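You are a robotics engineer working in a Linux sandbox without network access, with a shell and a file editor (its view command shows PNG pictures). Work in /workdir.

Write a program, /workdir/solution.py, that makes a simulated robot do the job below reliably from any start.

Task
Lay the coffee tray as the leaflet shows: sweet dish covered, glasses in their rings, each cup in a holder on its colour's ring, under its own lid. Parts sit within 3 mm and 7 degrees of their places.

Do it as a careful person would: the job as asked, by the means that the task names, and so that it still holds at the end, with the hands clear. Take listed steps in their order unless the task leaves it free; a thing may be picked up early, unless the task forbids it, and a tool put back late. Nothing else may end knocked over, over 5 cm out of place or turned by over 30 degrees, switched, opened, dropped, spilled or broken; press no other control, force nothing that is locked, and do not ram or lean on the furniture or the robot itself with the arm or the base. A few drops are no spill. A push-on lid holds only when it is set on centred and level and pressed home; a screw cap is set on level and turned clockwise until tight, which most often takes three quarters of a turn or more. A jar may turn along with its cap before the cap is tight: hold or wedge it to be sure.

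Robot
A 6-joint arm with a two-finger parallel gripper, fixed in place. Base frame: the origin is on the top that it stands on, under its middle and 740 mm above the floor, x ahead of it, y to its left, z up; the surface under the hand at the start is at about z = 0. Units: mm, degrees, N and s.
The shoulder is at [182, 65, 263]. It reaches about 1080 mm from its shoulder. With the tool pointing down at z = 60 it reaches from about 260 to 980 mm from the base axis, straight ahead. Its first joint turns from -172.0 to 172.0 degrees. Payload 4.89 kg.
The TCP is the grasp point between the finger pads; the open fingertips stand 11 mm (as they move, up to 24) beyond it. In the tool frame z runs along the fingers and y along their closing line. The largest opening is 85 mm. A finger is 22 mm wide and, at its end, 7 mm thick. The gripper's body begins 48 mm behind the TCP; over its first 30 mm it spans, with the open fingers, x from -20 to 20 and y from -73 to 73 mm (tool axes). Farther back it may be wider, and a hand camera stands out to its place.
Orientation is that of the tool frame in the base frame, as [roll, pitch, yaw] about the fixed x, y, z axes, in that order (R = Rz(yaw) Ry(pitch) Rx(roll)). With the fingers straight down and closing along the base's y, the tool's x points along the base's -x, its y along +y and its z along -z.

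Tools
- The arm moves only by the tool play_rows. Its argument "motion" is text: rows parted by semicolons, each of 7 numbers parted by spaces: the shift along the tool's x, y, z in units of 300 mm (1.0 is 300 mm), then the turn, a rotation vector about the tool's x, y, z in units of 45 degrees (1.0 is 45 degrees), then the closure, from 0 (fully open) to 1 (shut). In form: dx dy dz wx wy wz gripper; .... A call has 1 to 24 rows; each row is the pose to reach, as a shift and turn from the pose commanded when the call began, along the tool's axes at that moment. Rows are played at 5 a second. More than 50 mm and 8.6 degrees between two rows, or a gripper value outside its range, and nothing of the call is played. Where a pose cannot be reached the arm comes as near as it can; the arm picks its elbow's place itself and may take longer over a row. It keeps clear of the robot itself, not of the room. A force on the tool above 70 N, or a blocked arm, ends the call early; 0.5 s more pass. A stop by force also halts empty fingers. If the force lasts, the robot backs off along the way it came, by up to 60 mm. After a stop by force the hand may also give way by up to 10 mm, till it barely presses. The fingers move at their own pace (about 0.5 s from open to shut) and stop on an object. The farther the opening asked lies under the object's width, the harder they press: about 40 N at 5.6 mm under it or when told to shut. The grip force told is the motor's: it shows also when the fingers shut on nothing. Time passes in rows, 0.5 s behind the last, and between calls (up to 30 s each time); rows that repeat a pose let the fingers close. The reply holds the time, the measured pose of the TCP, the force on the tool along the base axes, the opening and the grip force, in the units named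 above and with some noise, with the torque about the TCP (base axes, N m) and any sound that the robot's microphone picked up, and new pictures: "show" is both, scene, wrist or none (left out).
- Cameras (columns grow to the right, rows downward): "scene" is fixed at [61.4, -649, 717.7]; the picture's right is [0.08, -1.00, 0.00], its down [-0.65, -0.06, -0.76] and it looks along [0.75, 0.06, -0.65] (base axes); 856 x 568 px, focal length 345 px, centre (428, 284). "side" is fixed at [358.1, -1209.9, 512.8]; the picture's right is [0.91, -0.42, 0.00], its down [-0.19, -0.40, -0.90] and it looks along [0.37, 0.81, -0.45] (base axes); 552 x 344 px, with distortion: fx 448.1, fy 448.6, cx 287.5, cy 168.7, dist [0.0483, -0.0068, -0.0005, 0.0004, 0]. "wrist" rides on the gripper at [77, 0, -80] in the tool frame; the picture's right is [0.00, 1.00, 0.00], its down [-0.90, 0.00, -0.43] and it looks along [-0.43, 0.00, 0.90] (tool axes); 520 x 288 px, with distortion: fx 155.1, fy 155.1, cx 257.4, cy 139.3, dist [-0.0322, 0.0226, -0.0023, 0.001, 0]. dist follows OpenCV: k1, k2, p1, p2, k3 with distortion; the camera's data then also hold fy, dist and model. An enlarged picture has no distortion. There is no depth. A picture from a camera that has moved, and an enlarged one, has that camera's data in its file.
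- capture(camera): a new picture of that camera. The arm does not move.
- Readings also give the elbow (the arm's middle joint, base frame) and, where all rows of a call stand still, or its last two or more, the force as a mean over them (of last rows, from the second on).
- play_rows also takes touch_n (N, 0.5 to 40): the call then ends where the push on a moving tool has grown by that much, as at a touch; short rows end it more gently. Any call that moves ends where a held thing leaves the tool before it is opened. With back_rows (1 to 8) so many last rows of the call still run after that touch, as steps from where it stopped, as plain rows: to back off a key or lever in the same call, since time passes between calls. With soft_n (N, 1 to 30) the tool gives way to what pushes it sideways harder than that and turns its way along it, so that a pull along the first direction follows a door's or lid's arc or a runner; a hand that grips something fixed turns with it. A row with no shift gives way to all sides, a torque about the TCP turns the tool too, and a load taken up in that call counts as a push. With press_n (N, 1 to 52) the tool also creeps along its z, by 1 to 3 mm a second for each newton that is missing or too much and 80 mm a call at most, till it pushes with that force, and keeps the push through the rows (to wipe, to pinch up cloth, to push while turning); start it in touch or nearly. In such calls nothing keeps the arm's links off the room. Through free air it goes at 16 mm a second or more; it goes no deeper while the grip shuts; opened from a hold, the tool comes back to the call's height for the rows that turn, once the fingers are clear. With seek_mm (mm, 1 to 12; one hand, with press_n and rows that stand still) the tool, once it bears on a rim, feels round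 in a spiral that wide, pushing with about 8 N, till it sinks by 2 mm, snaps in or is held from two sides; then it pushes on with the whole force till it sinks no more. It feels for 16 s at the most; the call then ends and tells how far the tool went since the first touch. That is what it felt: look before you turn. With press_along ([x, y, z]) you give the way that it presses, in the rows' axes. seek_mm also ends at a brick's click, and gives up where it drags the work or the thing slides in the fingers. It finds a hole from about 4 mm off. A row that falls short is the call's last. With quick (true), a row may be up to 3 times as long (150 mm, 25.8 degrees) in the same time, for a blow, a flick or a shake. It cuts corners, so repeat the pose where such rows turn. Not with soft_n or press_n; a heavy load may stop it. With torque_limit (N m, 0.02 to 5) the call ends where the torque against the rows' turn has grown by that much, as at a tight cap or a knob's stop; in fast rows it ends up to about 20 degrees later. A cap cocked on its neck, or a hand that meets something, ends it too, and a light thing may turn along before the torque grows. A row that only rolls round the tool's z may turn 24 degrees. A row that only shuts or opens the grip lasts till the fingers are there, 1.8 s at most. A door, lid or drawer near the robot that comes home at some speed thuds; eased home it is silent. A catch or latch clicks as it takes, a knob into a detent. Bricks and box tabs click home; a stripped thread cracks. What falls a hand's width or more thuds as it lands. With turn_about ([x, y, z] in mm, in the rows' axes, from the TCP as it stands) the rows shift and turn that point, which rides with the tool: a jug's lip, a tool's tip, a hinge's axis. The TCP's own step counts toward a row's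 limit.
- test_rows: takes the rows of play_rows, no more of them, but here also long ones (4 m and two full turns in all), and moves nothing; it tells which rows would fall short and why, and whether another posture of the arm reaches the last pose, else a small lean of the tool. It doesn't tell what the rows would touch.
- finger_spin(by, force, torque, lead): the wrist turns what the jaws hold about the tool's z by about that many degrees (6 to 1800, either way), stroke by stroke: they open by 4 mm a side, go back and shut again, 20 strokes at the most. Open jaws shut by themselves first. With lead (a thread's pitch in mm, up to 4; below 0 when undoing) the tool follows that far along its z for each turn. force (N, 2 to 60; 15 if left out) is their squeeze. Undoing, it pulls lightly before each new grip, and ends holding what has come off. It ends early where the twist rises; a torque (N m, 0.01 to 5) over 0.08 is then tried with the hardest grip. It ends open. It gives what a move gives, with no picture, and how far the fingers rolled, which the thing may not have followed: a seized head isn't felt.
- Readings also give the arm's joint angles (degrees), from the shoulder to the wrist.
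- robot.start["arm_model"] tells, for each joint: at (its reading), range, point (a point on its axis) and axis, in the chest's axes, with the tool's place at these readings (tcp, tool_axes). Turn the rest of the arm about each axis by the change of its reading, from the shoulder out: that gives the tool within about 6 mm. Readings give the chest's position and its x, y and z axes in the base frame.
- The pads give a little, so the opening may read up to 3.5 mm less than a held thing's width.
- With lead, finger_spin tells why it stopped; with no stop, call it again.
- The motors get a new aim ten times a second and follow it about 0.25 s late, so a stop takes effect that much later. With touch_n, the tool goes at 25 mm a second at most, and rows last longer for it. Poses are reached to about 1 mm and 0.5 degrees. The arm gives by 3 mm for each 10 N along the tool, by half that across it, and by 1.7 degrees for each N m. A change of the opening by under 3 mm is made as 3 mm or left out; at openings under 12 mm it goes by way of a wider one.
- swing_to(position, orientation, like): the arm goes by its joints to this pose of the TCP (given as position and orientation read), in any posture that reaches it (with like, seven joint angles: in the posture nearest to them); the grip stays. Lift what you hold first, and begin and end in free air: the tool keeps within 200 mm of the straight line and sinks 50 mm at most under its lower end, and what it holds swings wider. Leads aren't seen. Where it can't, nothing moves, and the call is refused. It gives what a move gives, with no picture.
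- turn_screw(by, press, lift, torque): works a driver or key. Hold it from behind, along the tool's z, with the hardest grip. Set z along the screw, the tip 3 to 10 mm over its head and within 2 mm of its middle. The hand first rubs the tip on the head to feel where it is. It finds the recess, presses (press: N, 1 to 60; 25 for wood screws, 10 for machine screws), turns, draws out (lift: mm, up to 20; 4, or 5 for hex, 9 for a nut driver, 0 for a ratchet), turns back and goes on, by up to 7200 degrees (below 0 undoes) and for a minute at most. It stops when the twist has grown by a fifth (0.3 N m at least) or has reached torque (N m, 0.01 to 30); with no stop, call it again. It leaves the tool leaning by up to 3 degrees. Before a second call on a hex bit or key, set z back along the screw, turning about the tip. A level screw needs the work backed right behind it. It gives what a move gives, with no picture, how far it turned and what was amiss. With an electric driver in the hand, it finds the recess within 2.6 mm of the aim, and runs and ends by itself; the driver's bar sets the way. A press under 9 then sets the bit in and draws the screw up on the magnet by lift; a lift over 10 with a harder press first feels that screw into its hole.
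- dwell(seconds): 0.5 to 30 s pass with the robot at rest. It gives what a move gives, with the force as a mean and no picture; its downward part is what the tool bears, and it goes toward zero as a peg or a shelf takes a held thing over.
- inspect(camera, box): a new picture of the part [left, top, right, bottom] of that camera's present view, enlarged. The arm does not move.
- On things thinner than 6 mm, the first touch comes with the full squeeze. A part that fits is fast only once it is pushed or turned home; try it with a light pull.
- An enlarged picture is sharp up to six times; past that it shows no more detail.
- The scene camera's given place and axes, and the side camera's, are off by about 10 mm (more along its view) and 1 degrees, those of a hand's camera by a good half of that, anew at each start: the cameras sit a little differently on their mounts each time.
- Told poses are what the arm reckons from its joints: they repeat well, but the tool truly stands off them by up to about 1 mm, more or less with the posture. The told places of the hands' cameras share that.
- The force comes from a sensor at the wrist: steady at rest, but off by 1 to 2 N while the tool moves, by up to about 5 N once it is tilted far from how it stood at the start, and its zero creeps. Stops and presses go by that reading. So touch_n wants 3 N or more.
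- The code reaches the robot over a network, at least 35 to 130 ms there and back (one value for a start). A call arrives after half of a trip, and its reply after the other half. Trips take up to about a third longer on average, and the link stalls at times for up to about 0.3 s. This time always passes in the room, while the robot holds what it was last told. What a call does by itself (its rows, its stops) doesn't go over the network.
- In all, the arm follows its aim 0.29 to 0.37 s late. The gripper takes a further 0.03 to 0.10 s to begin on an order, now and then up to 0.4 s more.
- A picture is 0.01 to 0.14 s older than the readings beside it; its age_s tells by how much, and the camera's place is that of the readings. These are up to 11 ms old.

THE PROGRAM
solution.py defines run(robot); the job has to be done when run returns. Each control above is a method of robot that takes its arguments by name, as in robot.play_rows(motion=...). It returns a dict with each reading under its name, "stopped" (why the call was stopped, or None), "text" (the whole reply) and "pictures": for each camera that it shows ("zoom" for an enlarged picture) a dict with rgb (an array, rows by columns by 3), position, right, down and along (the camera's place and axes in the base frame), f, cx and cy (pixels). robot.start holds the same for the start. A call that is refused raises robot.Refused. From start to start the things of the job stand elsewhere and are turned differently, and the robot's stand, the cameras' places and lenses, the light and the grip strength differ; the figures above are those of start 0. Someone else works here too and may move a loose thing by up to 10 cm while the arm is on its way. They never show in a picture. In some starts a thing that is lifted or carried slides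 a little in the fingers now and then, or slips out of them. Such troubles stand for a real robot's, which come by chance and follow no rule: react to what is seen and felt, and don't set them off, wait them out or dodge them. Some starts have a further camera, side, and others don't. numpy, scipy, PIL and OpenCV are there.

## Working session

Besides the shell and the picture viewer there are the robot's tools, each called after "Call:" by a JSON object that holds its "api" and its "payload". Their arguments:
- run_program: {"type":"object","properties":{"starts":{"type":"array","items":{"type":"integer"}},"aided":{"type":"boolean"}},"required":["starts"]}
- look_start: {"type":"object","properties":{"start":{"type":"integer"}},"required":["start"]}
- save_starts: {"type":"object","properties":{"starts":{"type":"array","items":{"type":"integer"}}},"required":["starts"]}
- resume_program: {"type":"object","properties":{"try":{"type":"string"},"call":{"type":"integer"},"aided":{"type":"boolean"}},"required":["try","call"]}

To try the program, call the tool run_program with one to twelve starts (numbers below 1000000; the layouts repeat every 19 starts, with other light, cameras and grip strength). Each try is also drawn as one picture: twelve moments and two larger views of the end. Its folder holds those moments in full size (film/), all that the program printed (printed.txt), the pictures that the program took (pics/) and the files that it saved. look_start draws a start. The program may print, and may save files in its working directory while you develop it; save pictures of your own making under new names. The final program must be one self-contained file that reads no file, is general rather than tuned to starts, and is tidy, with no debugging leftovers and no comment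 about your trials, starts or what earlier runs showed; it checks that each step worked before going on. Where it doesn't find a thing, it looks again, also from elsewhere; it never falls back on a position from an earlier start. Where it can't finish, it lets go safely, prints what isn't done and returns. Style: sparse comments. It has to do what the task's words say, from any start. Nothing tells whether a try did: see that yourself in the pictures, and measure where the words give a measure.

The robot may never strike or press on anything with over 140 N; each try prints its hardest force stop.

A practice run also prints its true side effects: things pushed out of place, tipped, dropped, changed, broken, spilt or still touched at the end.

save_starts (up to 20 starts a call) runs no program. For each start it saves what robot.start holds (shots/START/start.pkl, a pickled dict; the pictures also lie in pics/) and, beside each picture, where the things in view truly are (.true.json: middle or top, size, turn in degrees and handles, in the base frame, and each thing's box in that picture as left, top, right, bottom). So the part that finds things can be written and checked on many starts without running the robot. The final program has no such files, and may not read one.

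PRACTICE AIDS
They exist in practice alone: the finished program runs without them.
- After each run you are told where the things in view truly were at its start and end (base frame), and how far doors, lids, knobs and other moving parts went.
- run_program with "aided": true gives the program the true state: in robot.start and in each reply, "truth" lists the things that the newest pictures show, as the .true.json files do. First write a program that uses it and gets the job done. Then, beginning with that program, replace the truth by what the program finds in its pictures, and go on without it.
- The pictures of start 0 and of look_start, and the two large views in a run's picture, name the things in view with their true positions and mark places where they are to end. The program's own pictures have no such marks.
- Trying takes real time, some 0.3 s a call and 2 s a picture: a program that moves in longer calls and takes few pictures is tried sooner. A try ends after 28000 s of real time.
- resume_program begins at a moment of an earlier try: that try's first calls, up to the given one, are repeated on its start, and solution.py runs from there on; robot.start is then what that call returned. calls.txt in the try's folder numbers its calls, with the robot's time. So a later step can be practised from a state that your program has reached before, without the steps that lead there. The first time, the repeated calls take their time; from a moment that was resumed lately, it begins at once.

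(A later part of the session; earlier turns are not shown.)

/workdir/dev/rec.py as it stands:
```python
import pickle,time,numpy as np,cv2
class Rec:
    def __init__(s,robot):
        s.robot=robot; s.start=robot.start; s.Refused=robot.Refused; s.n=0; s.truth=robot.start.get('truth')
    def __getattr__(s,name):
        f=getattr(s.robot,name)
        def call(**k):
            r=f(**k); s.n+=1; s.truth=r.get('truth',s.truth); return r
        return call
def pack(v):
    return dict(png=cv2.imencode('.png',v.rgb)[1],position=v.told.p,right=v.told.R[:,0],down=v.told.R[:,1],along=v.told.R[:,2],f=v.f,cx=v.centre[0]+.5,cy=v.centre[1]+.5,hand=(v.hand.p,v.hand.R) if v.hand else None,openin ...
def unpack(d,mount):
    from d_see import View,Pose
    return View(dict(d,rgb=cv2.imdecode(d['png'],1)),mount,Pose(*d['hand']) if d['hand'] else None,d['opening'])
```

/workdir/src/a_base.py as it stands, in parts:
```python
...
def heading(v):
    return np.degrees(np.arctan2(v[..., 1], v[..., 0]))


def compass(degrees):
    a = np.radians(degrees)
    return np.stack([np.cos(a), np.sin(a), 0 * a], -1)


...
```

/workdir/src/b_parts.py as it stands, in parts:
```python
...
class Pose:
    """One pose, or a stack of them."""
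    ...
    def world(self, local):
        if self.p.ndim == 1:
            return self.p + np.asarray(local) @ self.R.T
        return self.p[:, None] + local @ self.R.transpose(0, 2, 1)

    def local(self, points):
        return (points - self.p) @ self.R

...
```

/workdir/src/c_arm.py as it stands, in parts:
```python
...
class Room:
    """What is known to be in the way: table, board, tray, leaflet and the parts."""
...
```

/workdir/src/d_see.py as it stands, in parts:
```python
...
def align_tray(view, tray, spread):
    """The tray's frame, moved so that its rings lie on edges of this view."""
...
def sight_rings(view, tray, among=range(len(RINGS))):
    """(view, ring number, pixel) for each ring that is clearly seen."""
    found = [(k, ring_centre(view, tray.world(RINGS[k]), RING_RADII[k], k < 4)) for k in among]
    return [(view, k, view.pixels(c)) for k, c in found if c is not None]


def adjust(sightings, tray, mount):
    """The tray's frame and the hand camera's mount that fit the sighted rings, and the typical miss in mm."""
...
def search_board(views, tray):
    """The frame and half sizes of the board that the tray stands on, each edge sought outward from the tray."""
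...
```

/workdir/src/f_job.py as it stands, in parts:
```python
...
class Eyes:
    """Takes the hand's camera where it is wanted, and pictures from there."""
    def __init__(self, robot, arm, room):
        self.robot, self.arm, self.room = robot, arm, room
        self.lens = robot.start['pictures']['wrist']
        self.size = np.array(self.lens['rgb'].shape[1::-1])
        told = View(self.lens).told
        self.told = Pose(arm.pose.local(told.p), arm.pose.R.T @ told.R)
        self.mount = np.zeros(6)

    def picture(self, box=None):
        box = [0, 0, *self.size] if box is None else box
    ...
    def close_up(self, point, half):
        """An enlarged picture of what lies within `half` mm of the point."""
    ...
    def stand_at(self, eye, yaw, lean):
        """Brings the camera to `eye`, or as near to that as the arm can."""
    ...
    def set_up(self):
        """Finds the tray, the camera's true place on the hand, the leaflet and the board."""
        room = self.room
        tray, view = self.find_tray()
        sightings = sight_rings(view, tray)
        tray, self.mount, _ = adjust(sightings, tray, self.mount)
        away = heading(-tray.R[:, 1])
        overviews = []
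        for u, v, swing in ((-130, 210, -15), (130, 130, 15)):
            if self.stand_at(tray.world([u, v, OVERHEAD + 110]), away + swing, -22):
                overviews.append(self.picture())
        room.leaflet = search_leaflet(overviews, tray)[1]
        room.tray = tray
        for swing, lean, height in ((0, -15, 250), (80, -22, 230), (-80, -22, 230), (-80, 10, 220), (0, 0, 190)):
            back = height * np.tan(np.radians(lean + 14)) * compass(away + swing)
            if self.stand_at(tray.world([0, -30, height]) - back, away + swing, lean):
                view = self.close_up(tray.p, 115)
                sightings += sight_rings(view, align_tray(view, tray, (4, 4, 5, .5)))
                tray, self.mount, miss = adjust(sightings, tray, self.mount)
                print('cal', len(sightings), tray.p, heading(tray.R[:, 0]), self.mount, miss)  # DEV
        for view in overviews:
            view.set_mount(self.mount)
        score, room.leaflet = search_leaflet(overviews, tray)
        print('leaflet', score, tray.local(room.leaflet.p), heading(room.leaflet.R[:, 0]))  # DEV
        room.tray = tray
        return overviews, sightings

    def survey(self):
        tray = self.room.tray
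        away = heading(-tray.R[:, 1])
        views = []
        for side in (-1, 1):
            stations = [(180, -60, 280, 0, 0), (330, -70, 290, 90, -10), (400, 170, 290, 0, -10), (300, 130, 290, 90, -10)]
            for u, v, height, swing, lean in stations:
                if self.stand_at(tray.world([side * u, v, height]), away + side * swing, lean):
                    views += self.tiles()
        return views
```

View /tmp/m.png

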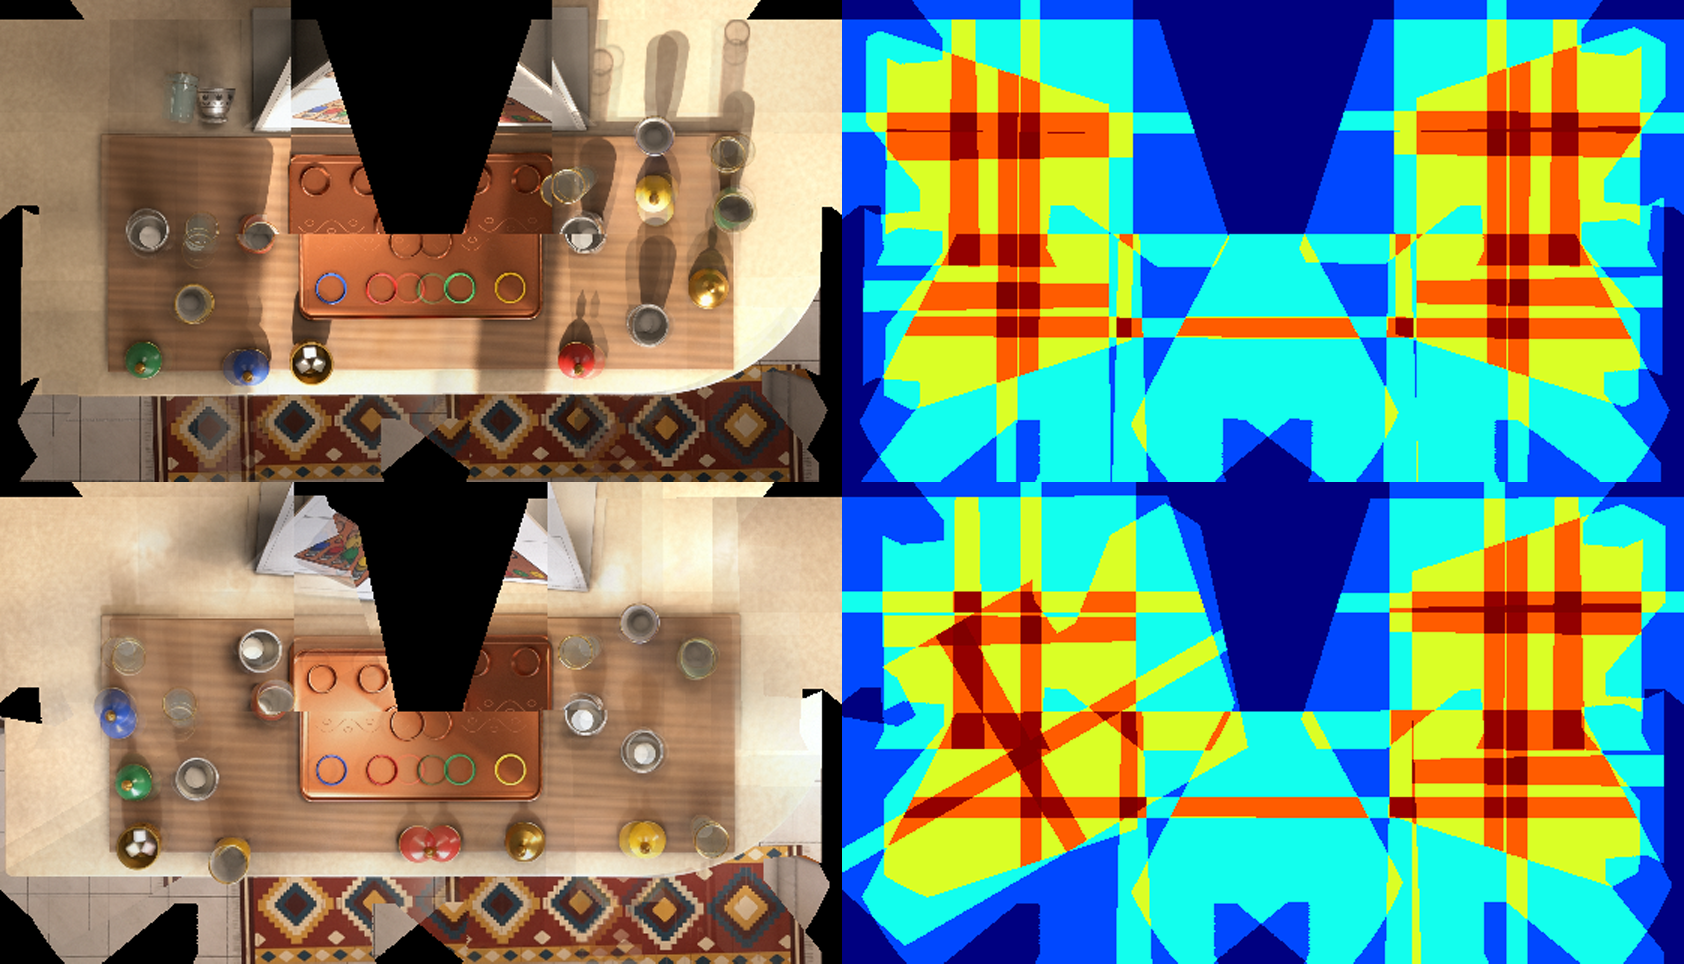

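```bash
cd /workdir; python - <<'E'
s=open('src/f_job.py').read()
old=s[s.index("        for swing, lean, height in ((0, -15, 250)"):s.index("        for view in overviews:\n            view.set_mount")]
new='''        for u, height, swing, lean in ((-100, 250, 0, -15), (100, 250, 0, -15), (60, 230, 80, -22),
                                       (-60, 230, -80, -22), (60, 220, -80, 10), (0, 190, 0, 0)):
            back = height * np.tan(np.radians(lean + 14)) * compass(away + swing)
            if self.stand_at(tray.world([u, -30, height]) - back, away + swing, lean):
                view = self.close_up(tray.world([u / 3, 0, 0]), 135)
                sightings += sight_rings(view, align_tray(view, tray, (4, 4, 5, .5)))
                tray, self.mount, miss = adjust(sightings, tray, self.mount)
                self.log.append((len(sightings), *tray.p, heading(tray.R[:, 0]), *self.mount, miss))  # DEV
'''
s=s.replace(old,new)
s=s.replace("        print('leaflet', score, tray.local(room.leaflet.p), heading(room.leaflet.R[:, 0]))  # DEV\n","        self.leaflet_score = score  # DEV\n")
s=s.replace("        self.mount = np.zeros(6)\n","        self.mount = np.zeros(6)\n        self.log = []  # DEV\n")
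s=s.replace("stations = [(180, -60, 280, 0, 0), (330, -70, 290, 90, -10), (400, 170, 290, 0, -10), (300, 130, 290, 90, -10)]",
"stations = [(60, 40, 290, 0, -15), (180, -60, 280, 0, 0), (330, -70, 290, 90, -10),\n                        (400, 170, 290, 0, -10), (300, 130, 290, 90, -10)]")
open('src/f_job.py','w').write(s)
E
cat > solution.py <<'E'
import sys; sys.path[:0]=['/workdir/src','/workdir/dev']
from f_job import *
from rec import *
np.set_printoptions(suppress=True,precision=2,linewidth=200)
def run(robot):
    t=time.time()
    robot=Rec(robot); arm=Arm(robot); room=Room(); eyes=Eyes(robot,arm,room)
    ov,si=eyes.set_up()
    views=eyes.survey()
    room.board,room.board_half=search_board(views,room.tray)
    print(len(views),round(eyes.leaflet_score,2))
    f=lambda a:(a.p,a.R)
    pickle.dump(dict(log=eyes.log,ov=[pack(v) for v in ov],cal=[pack(v) for v in {id(v):v for v,_,_ in si}.values()],views=[pack(v) for v in views],mount=eyes.mount,tray=f(room.tray),leaflet=f(room.leaflet),board=f(room.board),board_half=room.board_half,truth=robot.truth,truth0=robot.start.get('truth')),open('survey.pkl','wb'))
E
df -h /workdir | tail -1; du -sh runs/*
```

```text
/dev/vda        252G  1.6G   80G   2% /
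1.3M	runs/002_start3
20M	runs/003_start12
44M	runs/004_start12
25M	runs/005_start1
26M	runs/005_start9
```

Call:
{"api": "run_program", "payload": {"starts": [1,4,7,8,11,14,15,16,0,9], "aided": true}}

```text
start 1: the program ran to its end; ended at 66 s after 70 calls; force stops 0; side effects: none; picture: runs/006_start1/film.png
truly, at the start (base frame, mm): coffee tray middle [548.0, -279.0, 19.0], turned 45.0 degrees; cup holder middle [226.0, -340.0, 23.0], turned 101.0 degrees; blue porcelain cup middle [672.0, 39.0, 36.0], turned 159.0 degrees; blue cup lid middle [512.0, -570.0, 34.0], turned -102.0 degrees; small water glass middle [334.0, -485.0, 45.0], turned -49.0 degrees; cup holder middle [843.0, -144.0, 35.0], turned 60.0 degrees; red porcelain cup middle [389.0, -429.0, 36.0], turned 45.0 degrees; red cup lid middle [818.0, -252.0, 34.0], turned 140.0 degrees; small water glass middle [186.0, -367.0, 18.0], turned 32.0 degrees; cup holder middle [283.0, -528.0, 35.0], turned -40.0 degrees; green porcelain cup middle [813.0, 44.0, 36.0], turned -41.0 degrees; green cup lid middle [402.0, -663.0, 34.0], turned 179.0 degrees; small water glass middle [642.0, -75.0, 45.0], turned -96.0 degrees; cup holder middle [697.0, -120.0, 35.0], turned 45.0 degrees; yellow porcelain cup middle [392.0, -553.0, 36.0], turned 45.0 degrees; yellow cup lid middle [730.0, -21.0, 34.0], turned -18.0 degrees
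truly, at the end (base frame, mm): coffee tray middle [548.0, -279.0, 19.0], turned 45.0 degrees; cup holder middle [226.0, -340.0, 23.0], turned 101.0 degrees; blue porcelain cup middle [672.0, 39.0, 36.0], turned 159.0 degrees; blue cup lid middle [512.0, -570.0, 34.0], turned -102.0 degrees; small water glass middle [334.0, -485.0, 45.0], turned -49.0 degrees; cup holder middle [843.0, -144.0, 35.0], turned 60.0 degrees; red porcelain cup middle [389.0, -429.0, 36.0], turned 45.0 degrees; red cup lid middle [818.0, -252.0, 34.0], turned 140.0 degrees; small water glass middle [186.0, -367.0, 18.0], turned 32.0 degrees; cup holder middle [283.0, -528.0, 35.0], turned -40.0 degrees; green porcelain cup middle [813.0, 44.0, 36.0], turned -41.0 degrees; green cup lid middle [402.0, -663.0, 34.0], turned 179.0 degrees; small water glass middle [642.0, -75.0, 45.0], turned -96.0 degrees; cup holder middle [697.0, -120.0, 35.0], turned 45.0 degrees; yellow porcelain cup middle [392.0, -553.0, 36.0], turned 45.0 degrees; yellow cup lid middle [730.0, -21.0, 34.0], turned -18.0 degrees
40 0.55

start 4: the program ran to its end; ended at 65 s after 70 calls; force stops 0; side effects: none; picture: runs/006_start4/film.png
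truly, at the start (base frame, mm): coffee tray middle [654.0, -244.0, 19.0], turned 45.0 degrees; cup holder middle [608.0, -529.0, 35.0], turned -180.0 degrees; blue porcelain cup middle [735.0, 110.0, 23.0], turned -131.0 degrees; blue cup lid middle [434.0, -454.0, 34.0], turned 45.0 degrees; small water glass middle [315.0, -315.0, 18.0], turned -144.0 degrees; cup holder middle [904.0, -112.0, 35.0], turned 15.0 degrees; red porcelain cup middle [704.0, -440.0, 36.0], turned -11.0 degrees; red cup lid middle [899.0, -240.0, 34.0], turned 130.0 degrees; small water glass middle [538.0, -569.0, 45.0], turned -62.0 degrees; cup holder middle [294.0, -441.0, 35.0], turned 24.0 degrees; green porcelain cup middle [987.0, -153.0, 36.0], turned 39.0 degrees; green cup lid middle [437.0, -578.0, 34.0], turned 45.0 degrees; small water glass middle [740.0, -21.0, 45.0], turned 45.0 degrees; cup holder middle [803.0, -85.0, 35.0], turned 45.0 degrees; yellow porcelain cup middle [498.0, -518.0, 36.0], turned 45.0 degrees; yellow cup lid middle [864.0, -24.0, 34.0], turned 45.0 degrees
truly, at the end (base frame, mm): coffee tray middle [654.0, -244.0, 19.0], turned 45.0 degrees; cup holder middle [608.0, -529.0, 35.0], turned -180.0 degrees; blue porcelain cup middle [735.0, 110.0, 23.0], turned -131.0 degrees; blue cup lid middle [434.0, -454.0, 34.0], turned 45.0 degrees; small water glass middle [315.0, -315.0, 18.0], turned -144.0 degrees; cup holder middle [904.0, -112.0, 35.0], turned 15.0 degrees; red porcelain cup middle [704.0, -440.0, 36.0], turned -11.0 degrees; red cup lid middle [899.0, -240.0, 34.0], turned 130.0 degrees; small water glass middle [538.0, -569.0, 45.0], turned -62.0 degrees; cup holder middle [294.0, -441.0, 35.0], turned 24.0 degrees; green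 porcelain cup middle [987.0, -153.0, 36.0], turned 39.0 degrees; green cup lid middle [437.0, -578.0, 34.0], turned 45.0 degrees; small water glass middle [740.0, -21.0, 45.0], turned 45.0 degrees; cup holder middle [803.0, -85.0, 35.0], turned 45.0 degrees; yellow porcelain cup middle [498.0, -518.0, 36.0], turned 45.0 degrees; yellow cup lid middle [864.0, -24.0, 34.0], turned 45.0 degrees
40 0.42

start 7: the program ran to its end; ended at 65 s after 70 calls; force stops 0; side effects: none; picture: runs/006_start7/film.png
truly, at the start (base frame, mm): coffee tray middle [654.0, -315.0, 19.0], turned 45.0 degrees; cup holder middle [431.0, -400.0, 35.0], turned 45.0 degrees; blue porcelain cup middle [949.0, -180.0, 36.0], turned -61.0 degrees; blue cup lid middle [516.0, -628.0, 34.0], turned 78.0 degrees; small water glass middle [361.0, -465.0, 45.0], turned -45.0 degrees; cup holder middle [906.0, -322.0, 35.0], turned -137.0 degrees; red porcelain cup middle [300.0, -539.0, 36.0], turned 19.0 degrees; red cup lid middle [867.0, -219.0, 34.0], turned 45.0 degrees; small water glass middle [438.0, -508.0, 45.0], turned -162.0 degrees; cup holder middle [373.0, -585.0, 35.0], turned 45.0 degrees; green porcelain cup middle [911.0, 2.0, 36.0], turned -97.0 degrees; green cup lid middle [417.0, -670.0, 34.0], turned 70.0 degrees; small water glass middle [727.0, -88.0, 45.0], turned 165.0 degrees; cup holder middle [803.0, -156.0, 35.0], turned 45.0 degrees; yellow porcelain cup middle [561.0, -525.0, 36.0], turned 10.0 degrees; yellow cup lid middle [779.0, 31.0, 28.0], turned -56.0 degrees
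truly, at the end (base frame, mm): coffee tray middle [654.0, -315.0, 19.0], turned 45.0 degrees; cup holder middle [431.0, -400.0, 35.0], turned 45.0 degrees; blue porcelain cup middle [949.0, -180.0, 36.0], turned -61.0 degrees; blue cup lid middle [516.0, -628.0, 34.0], turned 78.0 degrees; small water glass middle [361.0, -465.0, 45.0], turned -45.0 degrees; cup holder middle [906.0, -322.0, 35.0], turned -137.0 degrees; red porcelain cup middle [300.0, -539.0, 36.0], turned 19.0 degrees; red cup lid middle [867.0, -219.0, 34.0], turned 45.0 degrees; small water glass middle [438.0, -508.0, 45.0], turned -162.0 degrees; cup holder middle [373.0, -585.0, 35.0], turned 45.0 degrees; green porcelain cup middle [911.0, 2.0, 36.0], turned -97.0 degrees; green cup lid middle [417.0, -670.0, 34.0], turned 70.0 degrees; small water glass middle [727.0, -88.0, 45.0], turned 165.0 degrees; cup holder middle [803.0, -156.0, 35.0], turned 45.0 degrees; yellow porcelain cup middle [561.0, -525.0, 36.0], turned 10.0 degrees; yellow cup lid middle [779.0, 31.0, 28.0], turned -56.0 degrees
40 0.53

start 8: the program ran to its end; ended at 77 s after 72 calls; force stops 0; side effects: none; picture: runs/006_start8/film.png
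truly, at the start (base frame, mm): coffee tray middle [725.0, -315.0, 19.0], turned 45.0 degrees; cup holder middle [634.0, -524.0, 35.0], turned -147.0 degrees; blue porcelain cup middle [1014.0, -173.0, 36.0], turned -153.0 degrees; blue cup lid middle [554.0, -450.0, 34.0], turned 49.0 degrees; small water glass middle [564.0, -602.0, 45.0], turned 30.0 degrees; cup holder middle [946.0, -93.0, 35.0], turned 147.0 degrees; red porcelain cup middle [666.0, -628.0, 36.0], turned -22.0 degrees; red cup lid middle [938.0, -219.0, 34.0], turned 45.0 degrees; small water glass middle [480.0, -528.0, 45.0], turned 88.0 degrees; cup holder middle [418.0, -578.0, 35.0], turned -28.0 degrees; green porcelain cup middle [996.0, -34.0, 36.0], turned 45.0 degrees; green cup lid middle [424.0, -441.0, 34.0], turned -34.0 degrees; small water glass middle [823.0, -103.0, 45.0], turned 17.0 degrees; cup holder middle [874.0, -156.0, 35.0], turned 45.0 degrees; yellow porcelain cup middle [796.0, -481.0, 36.0], turned 134.0 degrees; yellow cup lid middle [1070.0, -110.0, 34.0], turned 102.0 degrees
truly, at the end (base frame, mm): coffee tray middle [725.0, -315.0, 19.0], turned 45.0 degrees; cup holder middle [634.0, -524.0, 35.0], turned -147.0 degrees; blue porcelain cup middle [1014.0, -173.0, 36.0], turned -153.0 degrees; blue cup lid middle [554.0, -450.0, 34.0], turned 49.0 degrees; small water glass middle [564.0, -602.0, 45.0], turned 30.0 degrees; cup holder middle [946.0, -93.0, 35.0], turned 147.0 degrees; red porcelain cup middle [666.0, -628.0, 36.0], turned -22.0 degrees; red cup lid middle [938.0, -219.0, 34.0], turned 45.0 degrees; small water glass middle [480.0, -528.0, 45.0], turned 88.0 degrees; cup holder middle [418.0, -578.0, 35.0], turned -28.0 degrees;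 green porcelain cup middle [996.0, -34.0, 36.0], turned 45.0 degrees; green cup lid middle [424.0, -441.0, 34.0], turned -34.0 degrees; small water glass middle [823.0, -103.0, 45.0], turned 17.0 degrees; cup holder middle [874.0, -156.0, 35.0], turned 45.0 degrees; yellow porcelain cup middle [796.0, -481.0, 36.0], turned 134.0 degrees; yellow cup lid middle [1070.0, -110.0, 34.0], turned 102.0 degrees
40 0.35

start 11: the program ran to its end; ended at 75 s after 70 calls; force stops 0; side effects: none; picture: runs/006_start11/film.png
truly, at the start (base frame, mm): coffee tray middle [654.0, -315.0, 19.0], turned 45.0 degrees; cup holder middle [310.0, -540.0, 35.0], turned -118.0 degrees; blue porcelain cup middle [724.0, 25.0, 23.0], turned -169.0 degrees; blue cup lid middle [665.0, -556.0, 34.0], turned 59.0 degrees; small water glass middle [397.0, -468.0, 45.0], turned 179.0 degrees; cup holder middle [913.0, -293.0, 35.0], turned 142.0 degrees; red porcelain cup middle [735.0, -480.0, 36.0], turned -60.0 degrees; red cup lid middle [837.0, -382.0, 34.0], turned 175.0 degrees; small water glass middle [513.0, -677.0, 45.0], turned 62.0 degrees; cup holder middle [363.0, -602.0, 35.0], turned -56.0 degrees; green porcelain cup middle [991.0, -223.0, 36.0], turned -73.0 degrees; green cup lid middle [316.0, -430.0, 28.0], turned -127.0 degrees; small water glass middle [747.0, -108.0, 45.0], turned 133.0 degrees; cup holder middle [803.0, -156.0, 35.0], turned 45.0 degrees; yellow porcelain cup middle [456.0, -544.0, 36.0], turned 40.0 degrees; yellow cup lid middle [864.0, -95.0, 34.0], turned 45.0 degrees
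truly, at the end (base frame, mm): coffee tray middle [654.0, -315.0, 19.0], turned 45.0 degrees; cup holder middle [310.0, -540.0, 35.0], turned -118.0 degrees; blue porcelain cup middle [724.0, 25.0, 23.0], turned -169.0 degrees; blue cup lid middle [665.0, -556.0, 34.0], turned 59.0 degrees; small water glass middle [397.0, -468.0, 45.0], turned 179.0 degrees; cup holder middle [913.0, -293.0, 35.0], turned 142.0 degrees; red porcelain cup middle [735.0, -480.0, 36.0], turned -60.0 degrees; red cup lid middle [837.0, -382.0, 34.0], turned 175.0 degrees; small water glass middle [513.0, -677.0, 45.0], turned 62.0 degrees; cup holder middle [363.0, -602.0, 35.0], turned -56.0 degrees; green porcelain cup middle [991.0, -223.0, 36.0], turned -73.0 degrees; green cup lid middle [316.0, -430.0, 28.0], turned -127.0 degrees; small water glass middle [747.0, -108.0, 45.0], turned 133.0 degrees; cup holder middle [803.0, -156.0, 35.0], turned 45.0 degrees; yellow porcelain cup middle [456.0, -544.0, 36.0], turned 40.0 degrees; yellow cup lid middle [864.0, -95.0, 34.0], turned 45.0 degrees
40 0.38

start 14: the program ran to its end; ended at 65 s after 70 calls; force stops 0; side effects: none; picture: runs/006_start14/film.png
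truly, at the start (base frame, mm): coffee tray middle [654.0, -244.0, 19.0], turned 45.0 degrees; cup holder middle [422.0, -330.0, 35.0], turned -140.0 degrees; blue porcelain cup middle [800.0, 40.0, 36.0], turned 45.0 degrees; blue cup lid middle [453.0, -606.0, 34.0], turned -46.0 degrees; small water glass middle [388.0, -409.0, 45.0], turned -42.0 degrees; cup holder middle [928.0, -88.0, 35.0], turned 45.0 degrees; red porcelain cup middle [472.0, -431.0, 36.0], turned -108.0 degrees; red cup lid middle [955.0, -167.0, 34.0], turned -141.0 degrees; small water glass middle [244.0, -375.0, 18.0], turned -141.0 degrees; cup holder middle [342.0, -505.0, 35.0], turned -174.0 degrees; green porcelain cup middle [925.0, 37.0, 36.0], turned 45.0 degrees; green cup lid middle [641.0, -489.0, 34.0], turned -112.0 degrees; small water glass middle [740.0, -21.0, 45.0], turned 45.0 degrees; cup holder middle [827.0, -112.0, 35.0], turned 176.0 degrees; yellow porcelain cup middle [539.0, -554.0, 36.0], turned -136.0 degrees; yellow cup lid middle [864.0, -24.0, 34.0], turned 45.0 degrees
truly, at the end (base frame, mm): coffee tray middle [654.0, -244.0, 19.0], turned 45.0 degrees; cup holder middle [422.0, -330.0, 35.0], turned -140.0 degrees; blue porcelain cup middle [800.0, 40.0, 36.0], turned 45.0 degrees; blue cup lid middle [453.0, -606.0, 34.0], turned -46.0 degrees; small water glass middle [388.0, -409.0, 45.0], turned -42.0 degrees; cup holder middle [928.0, -88.0, 35.0], turned 45.0 degrees; red porcelain cup middle [472.0, -431.0, 36.0], turned -108.0 degrees; red cup lid middle [955.0, -167.0, 34.0], turned -141.0 degrees; small water glass middle [244.0, -375.0, 18.0], turned -141.0 degrees; cup holder middle [342.0, -505.0, 35.0], turned -174.0 degrees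; green porcelain cup middle [925.0, 37.0, 36.0], turned 45.0 degrees; green cup lid middle [641.0, -489.0, 34.0], turned -112.0 degrees; small water glass middle [740.0, -21.0, 45.0], turned 45.0 degrees; cup holder middle [827.0, -112.0, 35.0], turned 176.0 degrees; yellow porcelain cup middle [539.0, -554.0, 36.0], turned -136.0 degrees; yellow cup lid middle [864.0, -24.0, 34.0], turned 45.0 degrees
40 0.53

start 15: the program ran to its end; ended at 73 s after 71 calls; force stops 0; side effects: none; picture: runs/006_start15/film.png
truly, at the start (base frame, mm): coffee tray middle [725.0, -244.0, 19.0], turned 45.0 degrees; cup holder middle [538.0, -368.0, 35.0], turned 129.0 degrees; blue porcelain cup middle [931.0, -125.0, 36.0], turned -134.0 degrees; blue cup lid middle [607.0, -444.0, 34.0], turned -74.0 degrees; small water glass middle [516.0, -594.0, 45.0], turned -5.0 degrees; cup holder middle [1040.0, -117.0, 35.0], turned -155.0 degrees; red porcelain cup middle [363.0, -352.0, 23.0], turned 74.0 degrees; red cup lid middle [929.0, -269.0, 34.0], turned -86.0 degrees; small water glass middle [492.0, -436.0, 45.0], turned 17.0 degrees; cup holder middle [416.0, -511.0, 35.0], turned -124.0 degrees; green porcelain cup middle [982.0, 35.0, 36.0], turned 129.0 degrees; green cup lid middle [571.0, -644.0, 34.0], turned -150.0 degrees; small water glass middle [810.0, -21.0, 45.0], turned 45.0 degrees; cup holder middle [874.0, -85.0, 35.0], turned 45.0 degrees; yellow porcelain cup middle [646.0, -580.0, 36.0], turned 100.0 degrees; yellow cup lid middle [819.0, 73.0, 28.0], turned 9.0 degrees
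truly, at the end (base frame, mm): coffee tray middle [725.0, -244.0, 19.0], turned 45.0 degrees; cup holder middle [538.0, -368.0, 35.0], turned 129.0 degrees; blue porcelain cup middle [931.0, -125.0, 36.0], turned -134.0 degrees; blue cup lid middle [607.0, -444.0, 34.0], turned -74.0 degrees; small water glass middle [516.0, -594.0, 45.0], turned -5.0 degrees; cup holder middle [1040.0, -117.0, 35.0], turned -155.0 degrees; red porcelain cup middle [363.0, -352.0, 23.0], turned 74.0 degrees; red cup lid middle [929.0, -269.0, 34.0], turned -86.0 degrees; small water glass middle [492.0, -436.0, 45.0], turned 17.0 degrees; cup holder middle [416.0, -511.0, 35.0], turned -124.0 degrees; green porcelain cup middle [982.0, 35.0, 36.0], turned 129.0 degrees; green cup lid middle [571.0, -644.0, 34.0], turned -150.0 degrees; small water glass middle [810.0, -21.0, 45.0], turned 45.0 degrees; cup holder middle [874.0, -85.0, 35.0], turned 45.0 degrees; yellow porcelain cup middle [646.0, -580.0, 36.0], turned 100.0 degrees; yellow cup lid middle [819.0, 73.0, 28.0], turned 9.0 degrees
40 0.42

start 16: the program ran to its end; ended at 70 s after 70 calls; force stops 0; side effects: none; picture: runs/006_start16/film.png
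truly, at the start (base frame, mm): coffee tray middle [689.0, -350.0, 19.0], turned 45.0 degrees; cup holder middle [467.0, -436.0, 35.0], turned 45.0 degrees; blue porcelain cup middle [964.0, -311.0, 36.0], turned 120.0 degrees; blue cup lid middle [571.0, -665.0, 34.0], turned 167.0 degrees; small water glass middle [341.0, -429.0, 18.0], turned 42.0 degrees; cup holder middle [998.0, -225.0, 35.0], turned 134.0 degrees; red porcelain cup middle [759.0, -520.0, 36.0], turned 2.0 degrees; red cup lid middle [903.0, -370.0, 34.0], turned 3.0 degrees; small water glass middle [346.0, -581.0, 45.0], turned -53.0 degrees; cup holder middle [429.0, -642.0, 35.0], turned 56.0 degrees; green porcelain cup middle [960.0, -69.0, 36.0], turned 45.0 degrees; green cup lid middle [475.0, -721.0, 34.0], turned -74.0 degrees; small water glass middle [792.0, -144.0, 45.0], turned 114.0 degrees; cup holder middle [839.0, -191.0, 35.0], turned 45.0 degrees; yellow porcelain cup middle [268.0, -510.0, 23.0], turned -156.0 degrees; yellow cup lid middle [899.0, -130.0, 34.0], turned 45.0 degrees
truly, at the end (base frame, mm): coffee tray middle [689.0, -350.0, 19.0], turned 45.0 degrees; cup holder middle [467.0, -436.0, 35.0], turned 45.0 degrees; blue porcelain cup middle [964.0, -311.0, 36.0], turned 120.0 degrees; blue cup lid middle [571.0, -665.0, 34.0], turned 167.0 degrees; small water glass middle [341.0, -429.0, 18.0], turned 42.0 degrees; cup holder middle [998.0, -225.0, 35.0], turned 134.0 degrees; red porcelain cup middle [759.0, -520.0, 36.0], turned 2.0 degrees; red cup lid middle [903.0, -370.0, 34.0], turned 3.0 degrees; small water glass middle [346.0, -581.0, 45.0], turned -53.0 degrees; cup holder middle [429.0, -642.0, 35.0], turned 56.0 degrees; green porcelain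 cup middle [960.0, -69.0, 36.0], turned 45.0 degrees; green cup lid middle [475.0, -721.0, 34.0], turned -74.0 degrees; small water glass middle [792.0, -144.0, 45.0], turned 114.0 degrees; cup holder middle [839.0, -191.0, 35.0], turned 45.0 degrees; yellow porcelain cup middle [268.0, -510.0, 23.0], turned -156.0 degrees; yellow cup lid middle [899.0, -130.0, 34.0], turned 45.0 degrees
40 0.38

start 0: the program ran to its end; ended at 71 s after 70 calls; force stops 0; side effects: none; picture: runs/006_start0/film.png
truly, at the start (base frame, mm): coffee tray middle [689.0, -350.0, 19.0], turned 45.0 degrees; cup holder middle [467.0, -436.0, 35.0], turned 45.0 degrees; blue porcelain cup middle [844.0, -408.0, 36.0], turned 137.0 degrees; blue cup lid middle [363.0, -571.0, 34.0], turned -123.0 degrees; small water glass middle [552.0, -733.0, 45.0], turned 156.0 degrees; cup holder middle [939.0, -216.0, 35.0], turned -86.0 degrees; red porcelain cup middle [491.0, -544.0, 36.0], turned -166.0 degrees; red cup lid middle [1046.0, -166.0, 34.0], turned -26.0 degrees; small water glass middle [370.0, -476.0, 45.0], turned -161.0 degrees; cup holder middle [684.0, -586.0, 35.0], turned -103.0 degrees; green porcelain cup middle [943.0, -61.0, 36.0], turned 81.0 degrees; green cup lid middle [601.0, -668.0, 34.0], turned -139.0 degrees; small water glass middle [775.0, -127.0, 45.0], turned 45.0 degrees; cup holder middle [839.0, -191.0, 35.0], turned 45.0 degrees; yellow porcelain cup middle [457.0, -694.0, 36.0], turned 4.0 degrees; yellow cup lid middle [803.0, -45.0, 34.0], turned -78.0 degrees
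truly, at the end (base frame, mm): coffee tray middle [689.0, -350.0, 19.0], turned 45.0 degrees; cup holder middle [467.0, -436.0, 35.0], turned 45.0 degrees; blue porcelain cup middle [844.0, -408.0, 36.0], turned 137.0 degrees; blue cup lid middle [363.0, -571.0, 34.0], turned -123.0 degrees; small water glass middle [552.0, -733.0, 45.0], turned 156.0 degrees; cup holder middle [939.0, -216.0, 35.0], turned -86.0 degrees; red porcelain cup middle [491.0, -544.0, 36.0], turned -166.0 degrees; red cup lid middle [1046.0, -166.0, 34.0], turned -26.0 degrees; small water glass middle [370.0, -476.0, 45.0], turned -161.0 degrees; cup holder middle [684.0, -586.0, 35.0], turned -103.0 degrees; green porcelain cup middle [943.0, -61.0, 36.0], turned 81.0 degrees; green cup lid middle [601.0, -668.0, 34.0], turned -139.0 degrees; small water glass middle [775.0, -127.0, 45.0], turned 45.0 degrees; cup holder middle [839.0, -191.0, 35.0], turned 45.0 degrees; yellow porcelain cup middle [457.0, -694.0, 36.0], turned 4.0 degrees; yellow cup lid middle [803.0, -45.0, 34.0], turned -78.0 degrees
40 0.44

start 9: the program ran to its end; ended at 68 s after 70 calls; force stops 0; side effects: none; picture: runs/006_start9/film.png
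truly, at the start (base frame, mm): coffee tray middle [635.0, -310.0, 19.0], turned 90.0 degrees; cup holder middle [538.0, -528.0, 35.0], turned 90.0 degrees; blue porcelain cup middle [504.0, -18.0, 36.0], turned 142.0 degrees; blue cup lid middle [627.0, -722.0, 34.0], turned -173.0 degrees; small water glass middle [620.0, -630.0, 45.0], turned 154.0 degrees; cup holder middle [676.0, -14.0, 35.0], turned -108.0 degrees; red porcelain cup middle [607.0, -510.0, 36.0], turned -175.0 degrees; red cup lid middle [808.0, -297.0, 34.0], turned 128.0 degrees; small water glass middle [538.0, -700.0, 45.0], turned 90.0 degrees; cup holder middle [709.0, -609.0, 35.0], turned 57.0 degrees; green porcelain cup middle [548.0, 58.0, 36.0], turned 93.0 degrees; green cup lid middle [718.0, -700.0, 34.0], turned 90.0 degrees; small water glass middle [538.0, -92.0, 45.0], turned 90.0 degrees; cup holder middle [628.0, -92.0, 35.0], turned 90.0 degrees; yellow porcelain cup middle [816.0, -562.0, 36.0], turned -93.0 degrees; yellow cup lid middle [802.0, -11.0, 34.0], turned 85.0 degrees
truly, at the end (base frame, mm): coffee tray middle [635.0, -310.0, 19.0], turned 90.0 degrees; cup holder middle [538.0, -528.0, 35.0], turned 90.0 degrees; blue porcelain cup middle [504.0, -18.0, 36.0], turned 142.0 degrees; blue cup lid middle [627.0, -722.0, 34.0], turned -173.0 degrees; small water glass middle [620.0, -630.0, 45.0], turned 154.0 degrees; cup holder middle [676.0, -14.0, 35.0], turned -108.0 degrees; red porcelain cup middle [607.0, -510.0, 36.0], turned -175.0 degrees; red cup lid middle [808.0, -297.0, 34.0], turned 128.0 degrees; small water glass middle [538.0, -700.0, 45.0], turned 90.0 degrees; cup holder middle [709.0, -609.0, 35.0], turned 57.0 degrees; green porcelain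 cup middle [548.0, 58.0, 36.0], turned 93.0 degrees; green cup lid middle [718.0, -700.0, 34.0], turned 90.0 degrees; small water glass middle [538.0, -92.0, 45.0], turned 90.0 degrees; cup holder middle [628.0, -92.0, 35.0], turned 90.0 degrees; yellow porcelain cup middle [816.0, -562.0, 36.0], turned -93.0 degrees; yellow cup lid middle [802.0, -11.0, 34.0], turned 85.0 degrees
40 0.37
```

```bash
cd /workdir; cat > dev/load.py <<'E'
import sys; sys.path[:0]=['/workdir/src','/workdir/dev']
from f_job import *; from rec import *; from mont import mont
np.set_printoptions(suppress=True,precision=2,linewidth=200)
STARTS=[0,1,4,7,8,9,11,14,15,16]
def load(s,key='views'):
    d=pickle.load(open(f'/workdir/runs/006_start{s}/survey.pkl','rb'))
    room=Room(); room.tray=Pose(*d['tray']); room.leaflet=Pose(*d['leaflet']); room.board=Pose(*d['board']); room.board_half=d['board_half']
    return d,room,[unpack(v,d['mount']) for v in d[key]]
E
cat > /tmp/t.py <<'E'
import sys; sys.path[:0]=['/workdir/dev']
from load import *
for s in STARTS:
    d,room,views=load(s)
    L=np.array(d['log']); print(s,'yaws',L[:,4],'n',L[:,0],'last',L[-1,1:], 'board',room.tray.local(room.board.p)[:2],room.board_half,'leaf',room.tray.local(room.leaflet.p)[:2],round(heading(room.leaflet.R[:,0])-heading(room.tray.R[:,0]),1))
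    cal=[unpack(v,d['mount']) for v in d['cal']]
    si=[x for v in cal+views for x in sight_rings(v,room.tray)]
    tray,mount,miss=adjust(si,room.tray,d['mount'])
    print('    all',len(si),tray.p,heading(tray.R[:,0]).round(2),mount,miss.round(2),'truth',d['truth0'][0].get('middle',d['truth0'][0]))
E
python /tmp/t.py
```

```text
0 yaws [45.45 45.1  45.09 45.1  45.11 45.11] n [18. 26. 33. 40. 46. 51.] last [ 690.54 -350.34   14.84   45.11   -0.37   -3.32    3.39    0.44   -0.19    0.36    0.22] board [  0.5 -23.5] [428. 162.] leaf [  1.1  148.48] -0.0
    all 73 [ 690.57 -350.28   14.96] 45.02 [-0.47 -3.32  3.07  0.41 -0.18  0.45] 0.21 truth {'name': 'coffee tray', 'centre': [689.0, -350.0, 19.0], 'size': [320.0, 220.0, 13.0], 'yaw': 45.0, 'tilt': 0, 'foot_top_z': [12.0, 25.0]}
1 yaws [45.17 44.99 44.95 44.98 44.91 44.91] n [14. 22. 28. 34. 40. 44.] last [ 549.41 -280.41   15.11   44.91   -3.18   -0.26   11.75    0.57    0.36    0.28    0.26] board [  1.  -23.5] [427.5 162. ] leaf [  4.11 151.29] 1.3
    all 66 [ 549.4 -280.4   15.3] 44.9 [-2.93 -0.15 11.31  0.56  0.3   0.29] 0.29 truth {'name': 'coffee tray', 'centre': [548.0, -279.0, 19.0], 'size': [320.0, 220.0, 13.0], 'yaw': 45.0, 'tilt': 0, 'foot_top_z': [12.0, 25.0]}
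4 yaws [44.62 44.99 44.98 44.99 45.04 45.03] n [15. 22. 28. 34. 39. 44.] last [ 653.95 -245.17   15.09   45.03   -2.49   -5.4    -0.15   -0.43    0.29   -0.64    0.28] board [ -0.  -23.5] [426.5 162. ] leaf [  4.72 172.71] -3.1
    all 69 [ 653.95 -245.03   15.49] 44.97 [-2.46 -5.34 -0.7  -0.47  0.28 -0.59] 0.33 truth {'name': 'coffee tray', 'centre': [654.0, -244.0, 19.0], 'size': [320.0, 220.0, 13.0], 'yaw': 45.0, 'tilt': 0, 'foot_top_z': [12.0, 25.0]}
7 yaws [45.23 45.03 45.04 45.09 45.09 45.07] n [17. 25. 29. 36. 41. 45.] last [ 655.68 -315.72   15.05   45.07   -3.9     1.65   -5.68    0.05   -0.11   -0.01    0.28] board [ -0.5 -23.5] [428. 162.] leaf [  2.59 150.09] 0.6
    all 67 [ 655.66 -315.68   15.  ] 45.04 [-3.98  1.77 -5.9   0.05 -0.11  0.05] 0.28 truth {'name': 'coffee tray', 'centre': [654.0, -315.0, 19.0], 'size': [320.0, 220.0, 13.0], 'yaw': 45.0, 'tilt': 0, 'foot_top_z': [12.0, 25.0]}
8 yaws [44.62 44.47 44.96 44.94 44.96 44.97] n [18. 24. 30. 37. 42. 47.] last [ 724.96 -315.84   15.08   44.97   -1.     -6.27   -1.05   -0.16    0.26   -0.27    0.19] board [  0.5 -23.5] [428. 163.] leaf [ 21.23 192.05] 7.5
    all 74 [ 724.96 -315.81   15.04] 44.95 [-0.96 -6.14 -1.06 -0.14  0.26 -0.27] 0.2 truth {'name': 'coffee tray', 'centre': [725.0, -315.0, 19.0], 'size': [320.0, 220.0, 13.0], 'yaw': 45.0, 'tilt': 0, 'foot_top_z': [12.0, 25.0]}
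9 yaws [90.11 90.11 90.09 90.1  90.09 90.08] n [17. 25. 31. 38. 44. 49.] last [ 636.59 -310.57   16.1    90.08    1.56   -1.34    4.76    0.58    0.43   -0.03    0.23] board [ -0.5 -23.5] [429. 163.] leaf [  4.52 199.6 ] -3.1
    all 71 [ 636.62 -310.58   16.22] 90.06 [ 1.6  -1.18  4.34  0.58  0.41 -0.02] 0.25 truth {'name': 'coffee tray', 'centre': [635.0, -310.0, 19.0], 'size': [320.0, 220.0, 13.0], 'yaw': 90.0, 'tilt': 0, 'foot_top_z': [12.0, 25.0]}
11 yaws [45.11 45.15 45.15 45.15 45.14 45.16] n [18. 26. 33. 40. 46. 51.] last [ 654.41 -314.54   15.26   45.16    0.05   -5.09   -6.81   -0.67    0.33   -0.13    0.2 ] board [0. 8.] [427.5 130.5] leaf [  3.84 163.39] -1.8
    all 77 [ 654.34 -314.46   15.46] 45.05 [-0.1  -4.99 -7.02 -0.66  0.33 -0.02] 0.21 truth {'name': 'coffee tray', 'centre': [654.0, -315.0, 19.0], 'size': [320.0, 220.0, 13.0], 'yaw': 45.0, 'tilt': 0, 'foot_top_z': [12.0, 25.0]}
14 yaws [45.33 45.12 45.15 45.18 45.2  45.19] n [16. 23. 27. 33. 37. 42.] last [ 654.47 -243.51   14.9    45.19    4.18   -3.27    9.12    0.46   -0.24    0.41    0.28] board [  0.  -23.5] [427.5 162. ] leaf [  2.18 158.14] -1.7
    all 69 [ 654.5  -243.41   15.12] 45.15 [ 4.2  -3.39  8.4   0.38 -0.24  0.48] 0.26 truth {'name': 'coffee tray', 'centre': [654.0, -244.0, 19.0], 'size': [320.0, 220.0, 13.0], 'yaw': 45.0, 'tilt': 0, 'foot_top_z': [12.0, 25.0]}
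15 yaws [45.22 45.09 45.09 45.11 45.13 45.12] n [18. 26. 32. 39. 45. 50.] last [ 725.05 -243.48   14.28   45.12    1.41    0.19   -4.48   -0.1     0.33    0.48    0.2 ] board [  0.5 -23.5] [428. 162.] leaf [ -2.83 148.78] -1.3
    all 75 [ 725.03 -243.46   14.49] 45.0 [ 1.51  0.21 -4.72 -0.1   0.28  0.59] 0.21 truth {'name': 'coffee tray', 'centre': [725.0, -244.0, 19.0], 'size': [320.0, 220.0, 13.0], 'yaw': 45.0, 'tilt': 0, 'foot_top_z': [12.0, 25.0]}
16 yaws [44.16 45.04 45.04 45.06 45.05 45.06] n [17. 25. 32. 39. 45. 49.] last [ 691.11 -351.23   14.66   45.06    5.3     4.61   -0.48    0.1     0.03   -0.04    0.16] board [  0.  -23.5] [428.5 163. ] leaf [  5.58 177.51] 0.6
    all 75 [ 691.05 -351.22   14.56] 45.04 [ 5.4   4.62 -0.36  0.1  -0.   -0.03] 0.16 truth {'name': 'coffee tray', 'centre': [689.0, -350.0, 19.0], 'size': [320.0, 220.0, 13.0], 'yaw': 45.0, 'tilt': 0, 'foot_top_z': [12.0, 25.0]}
```

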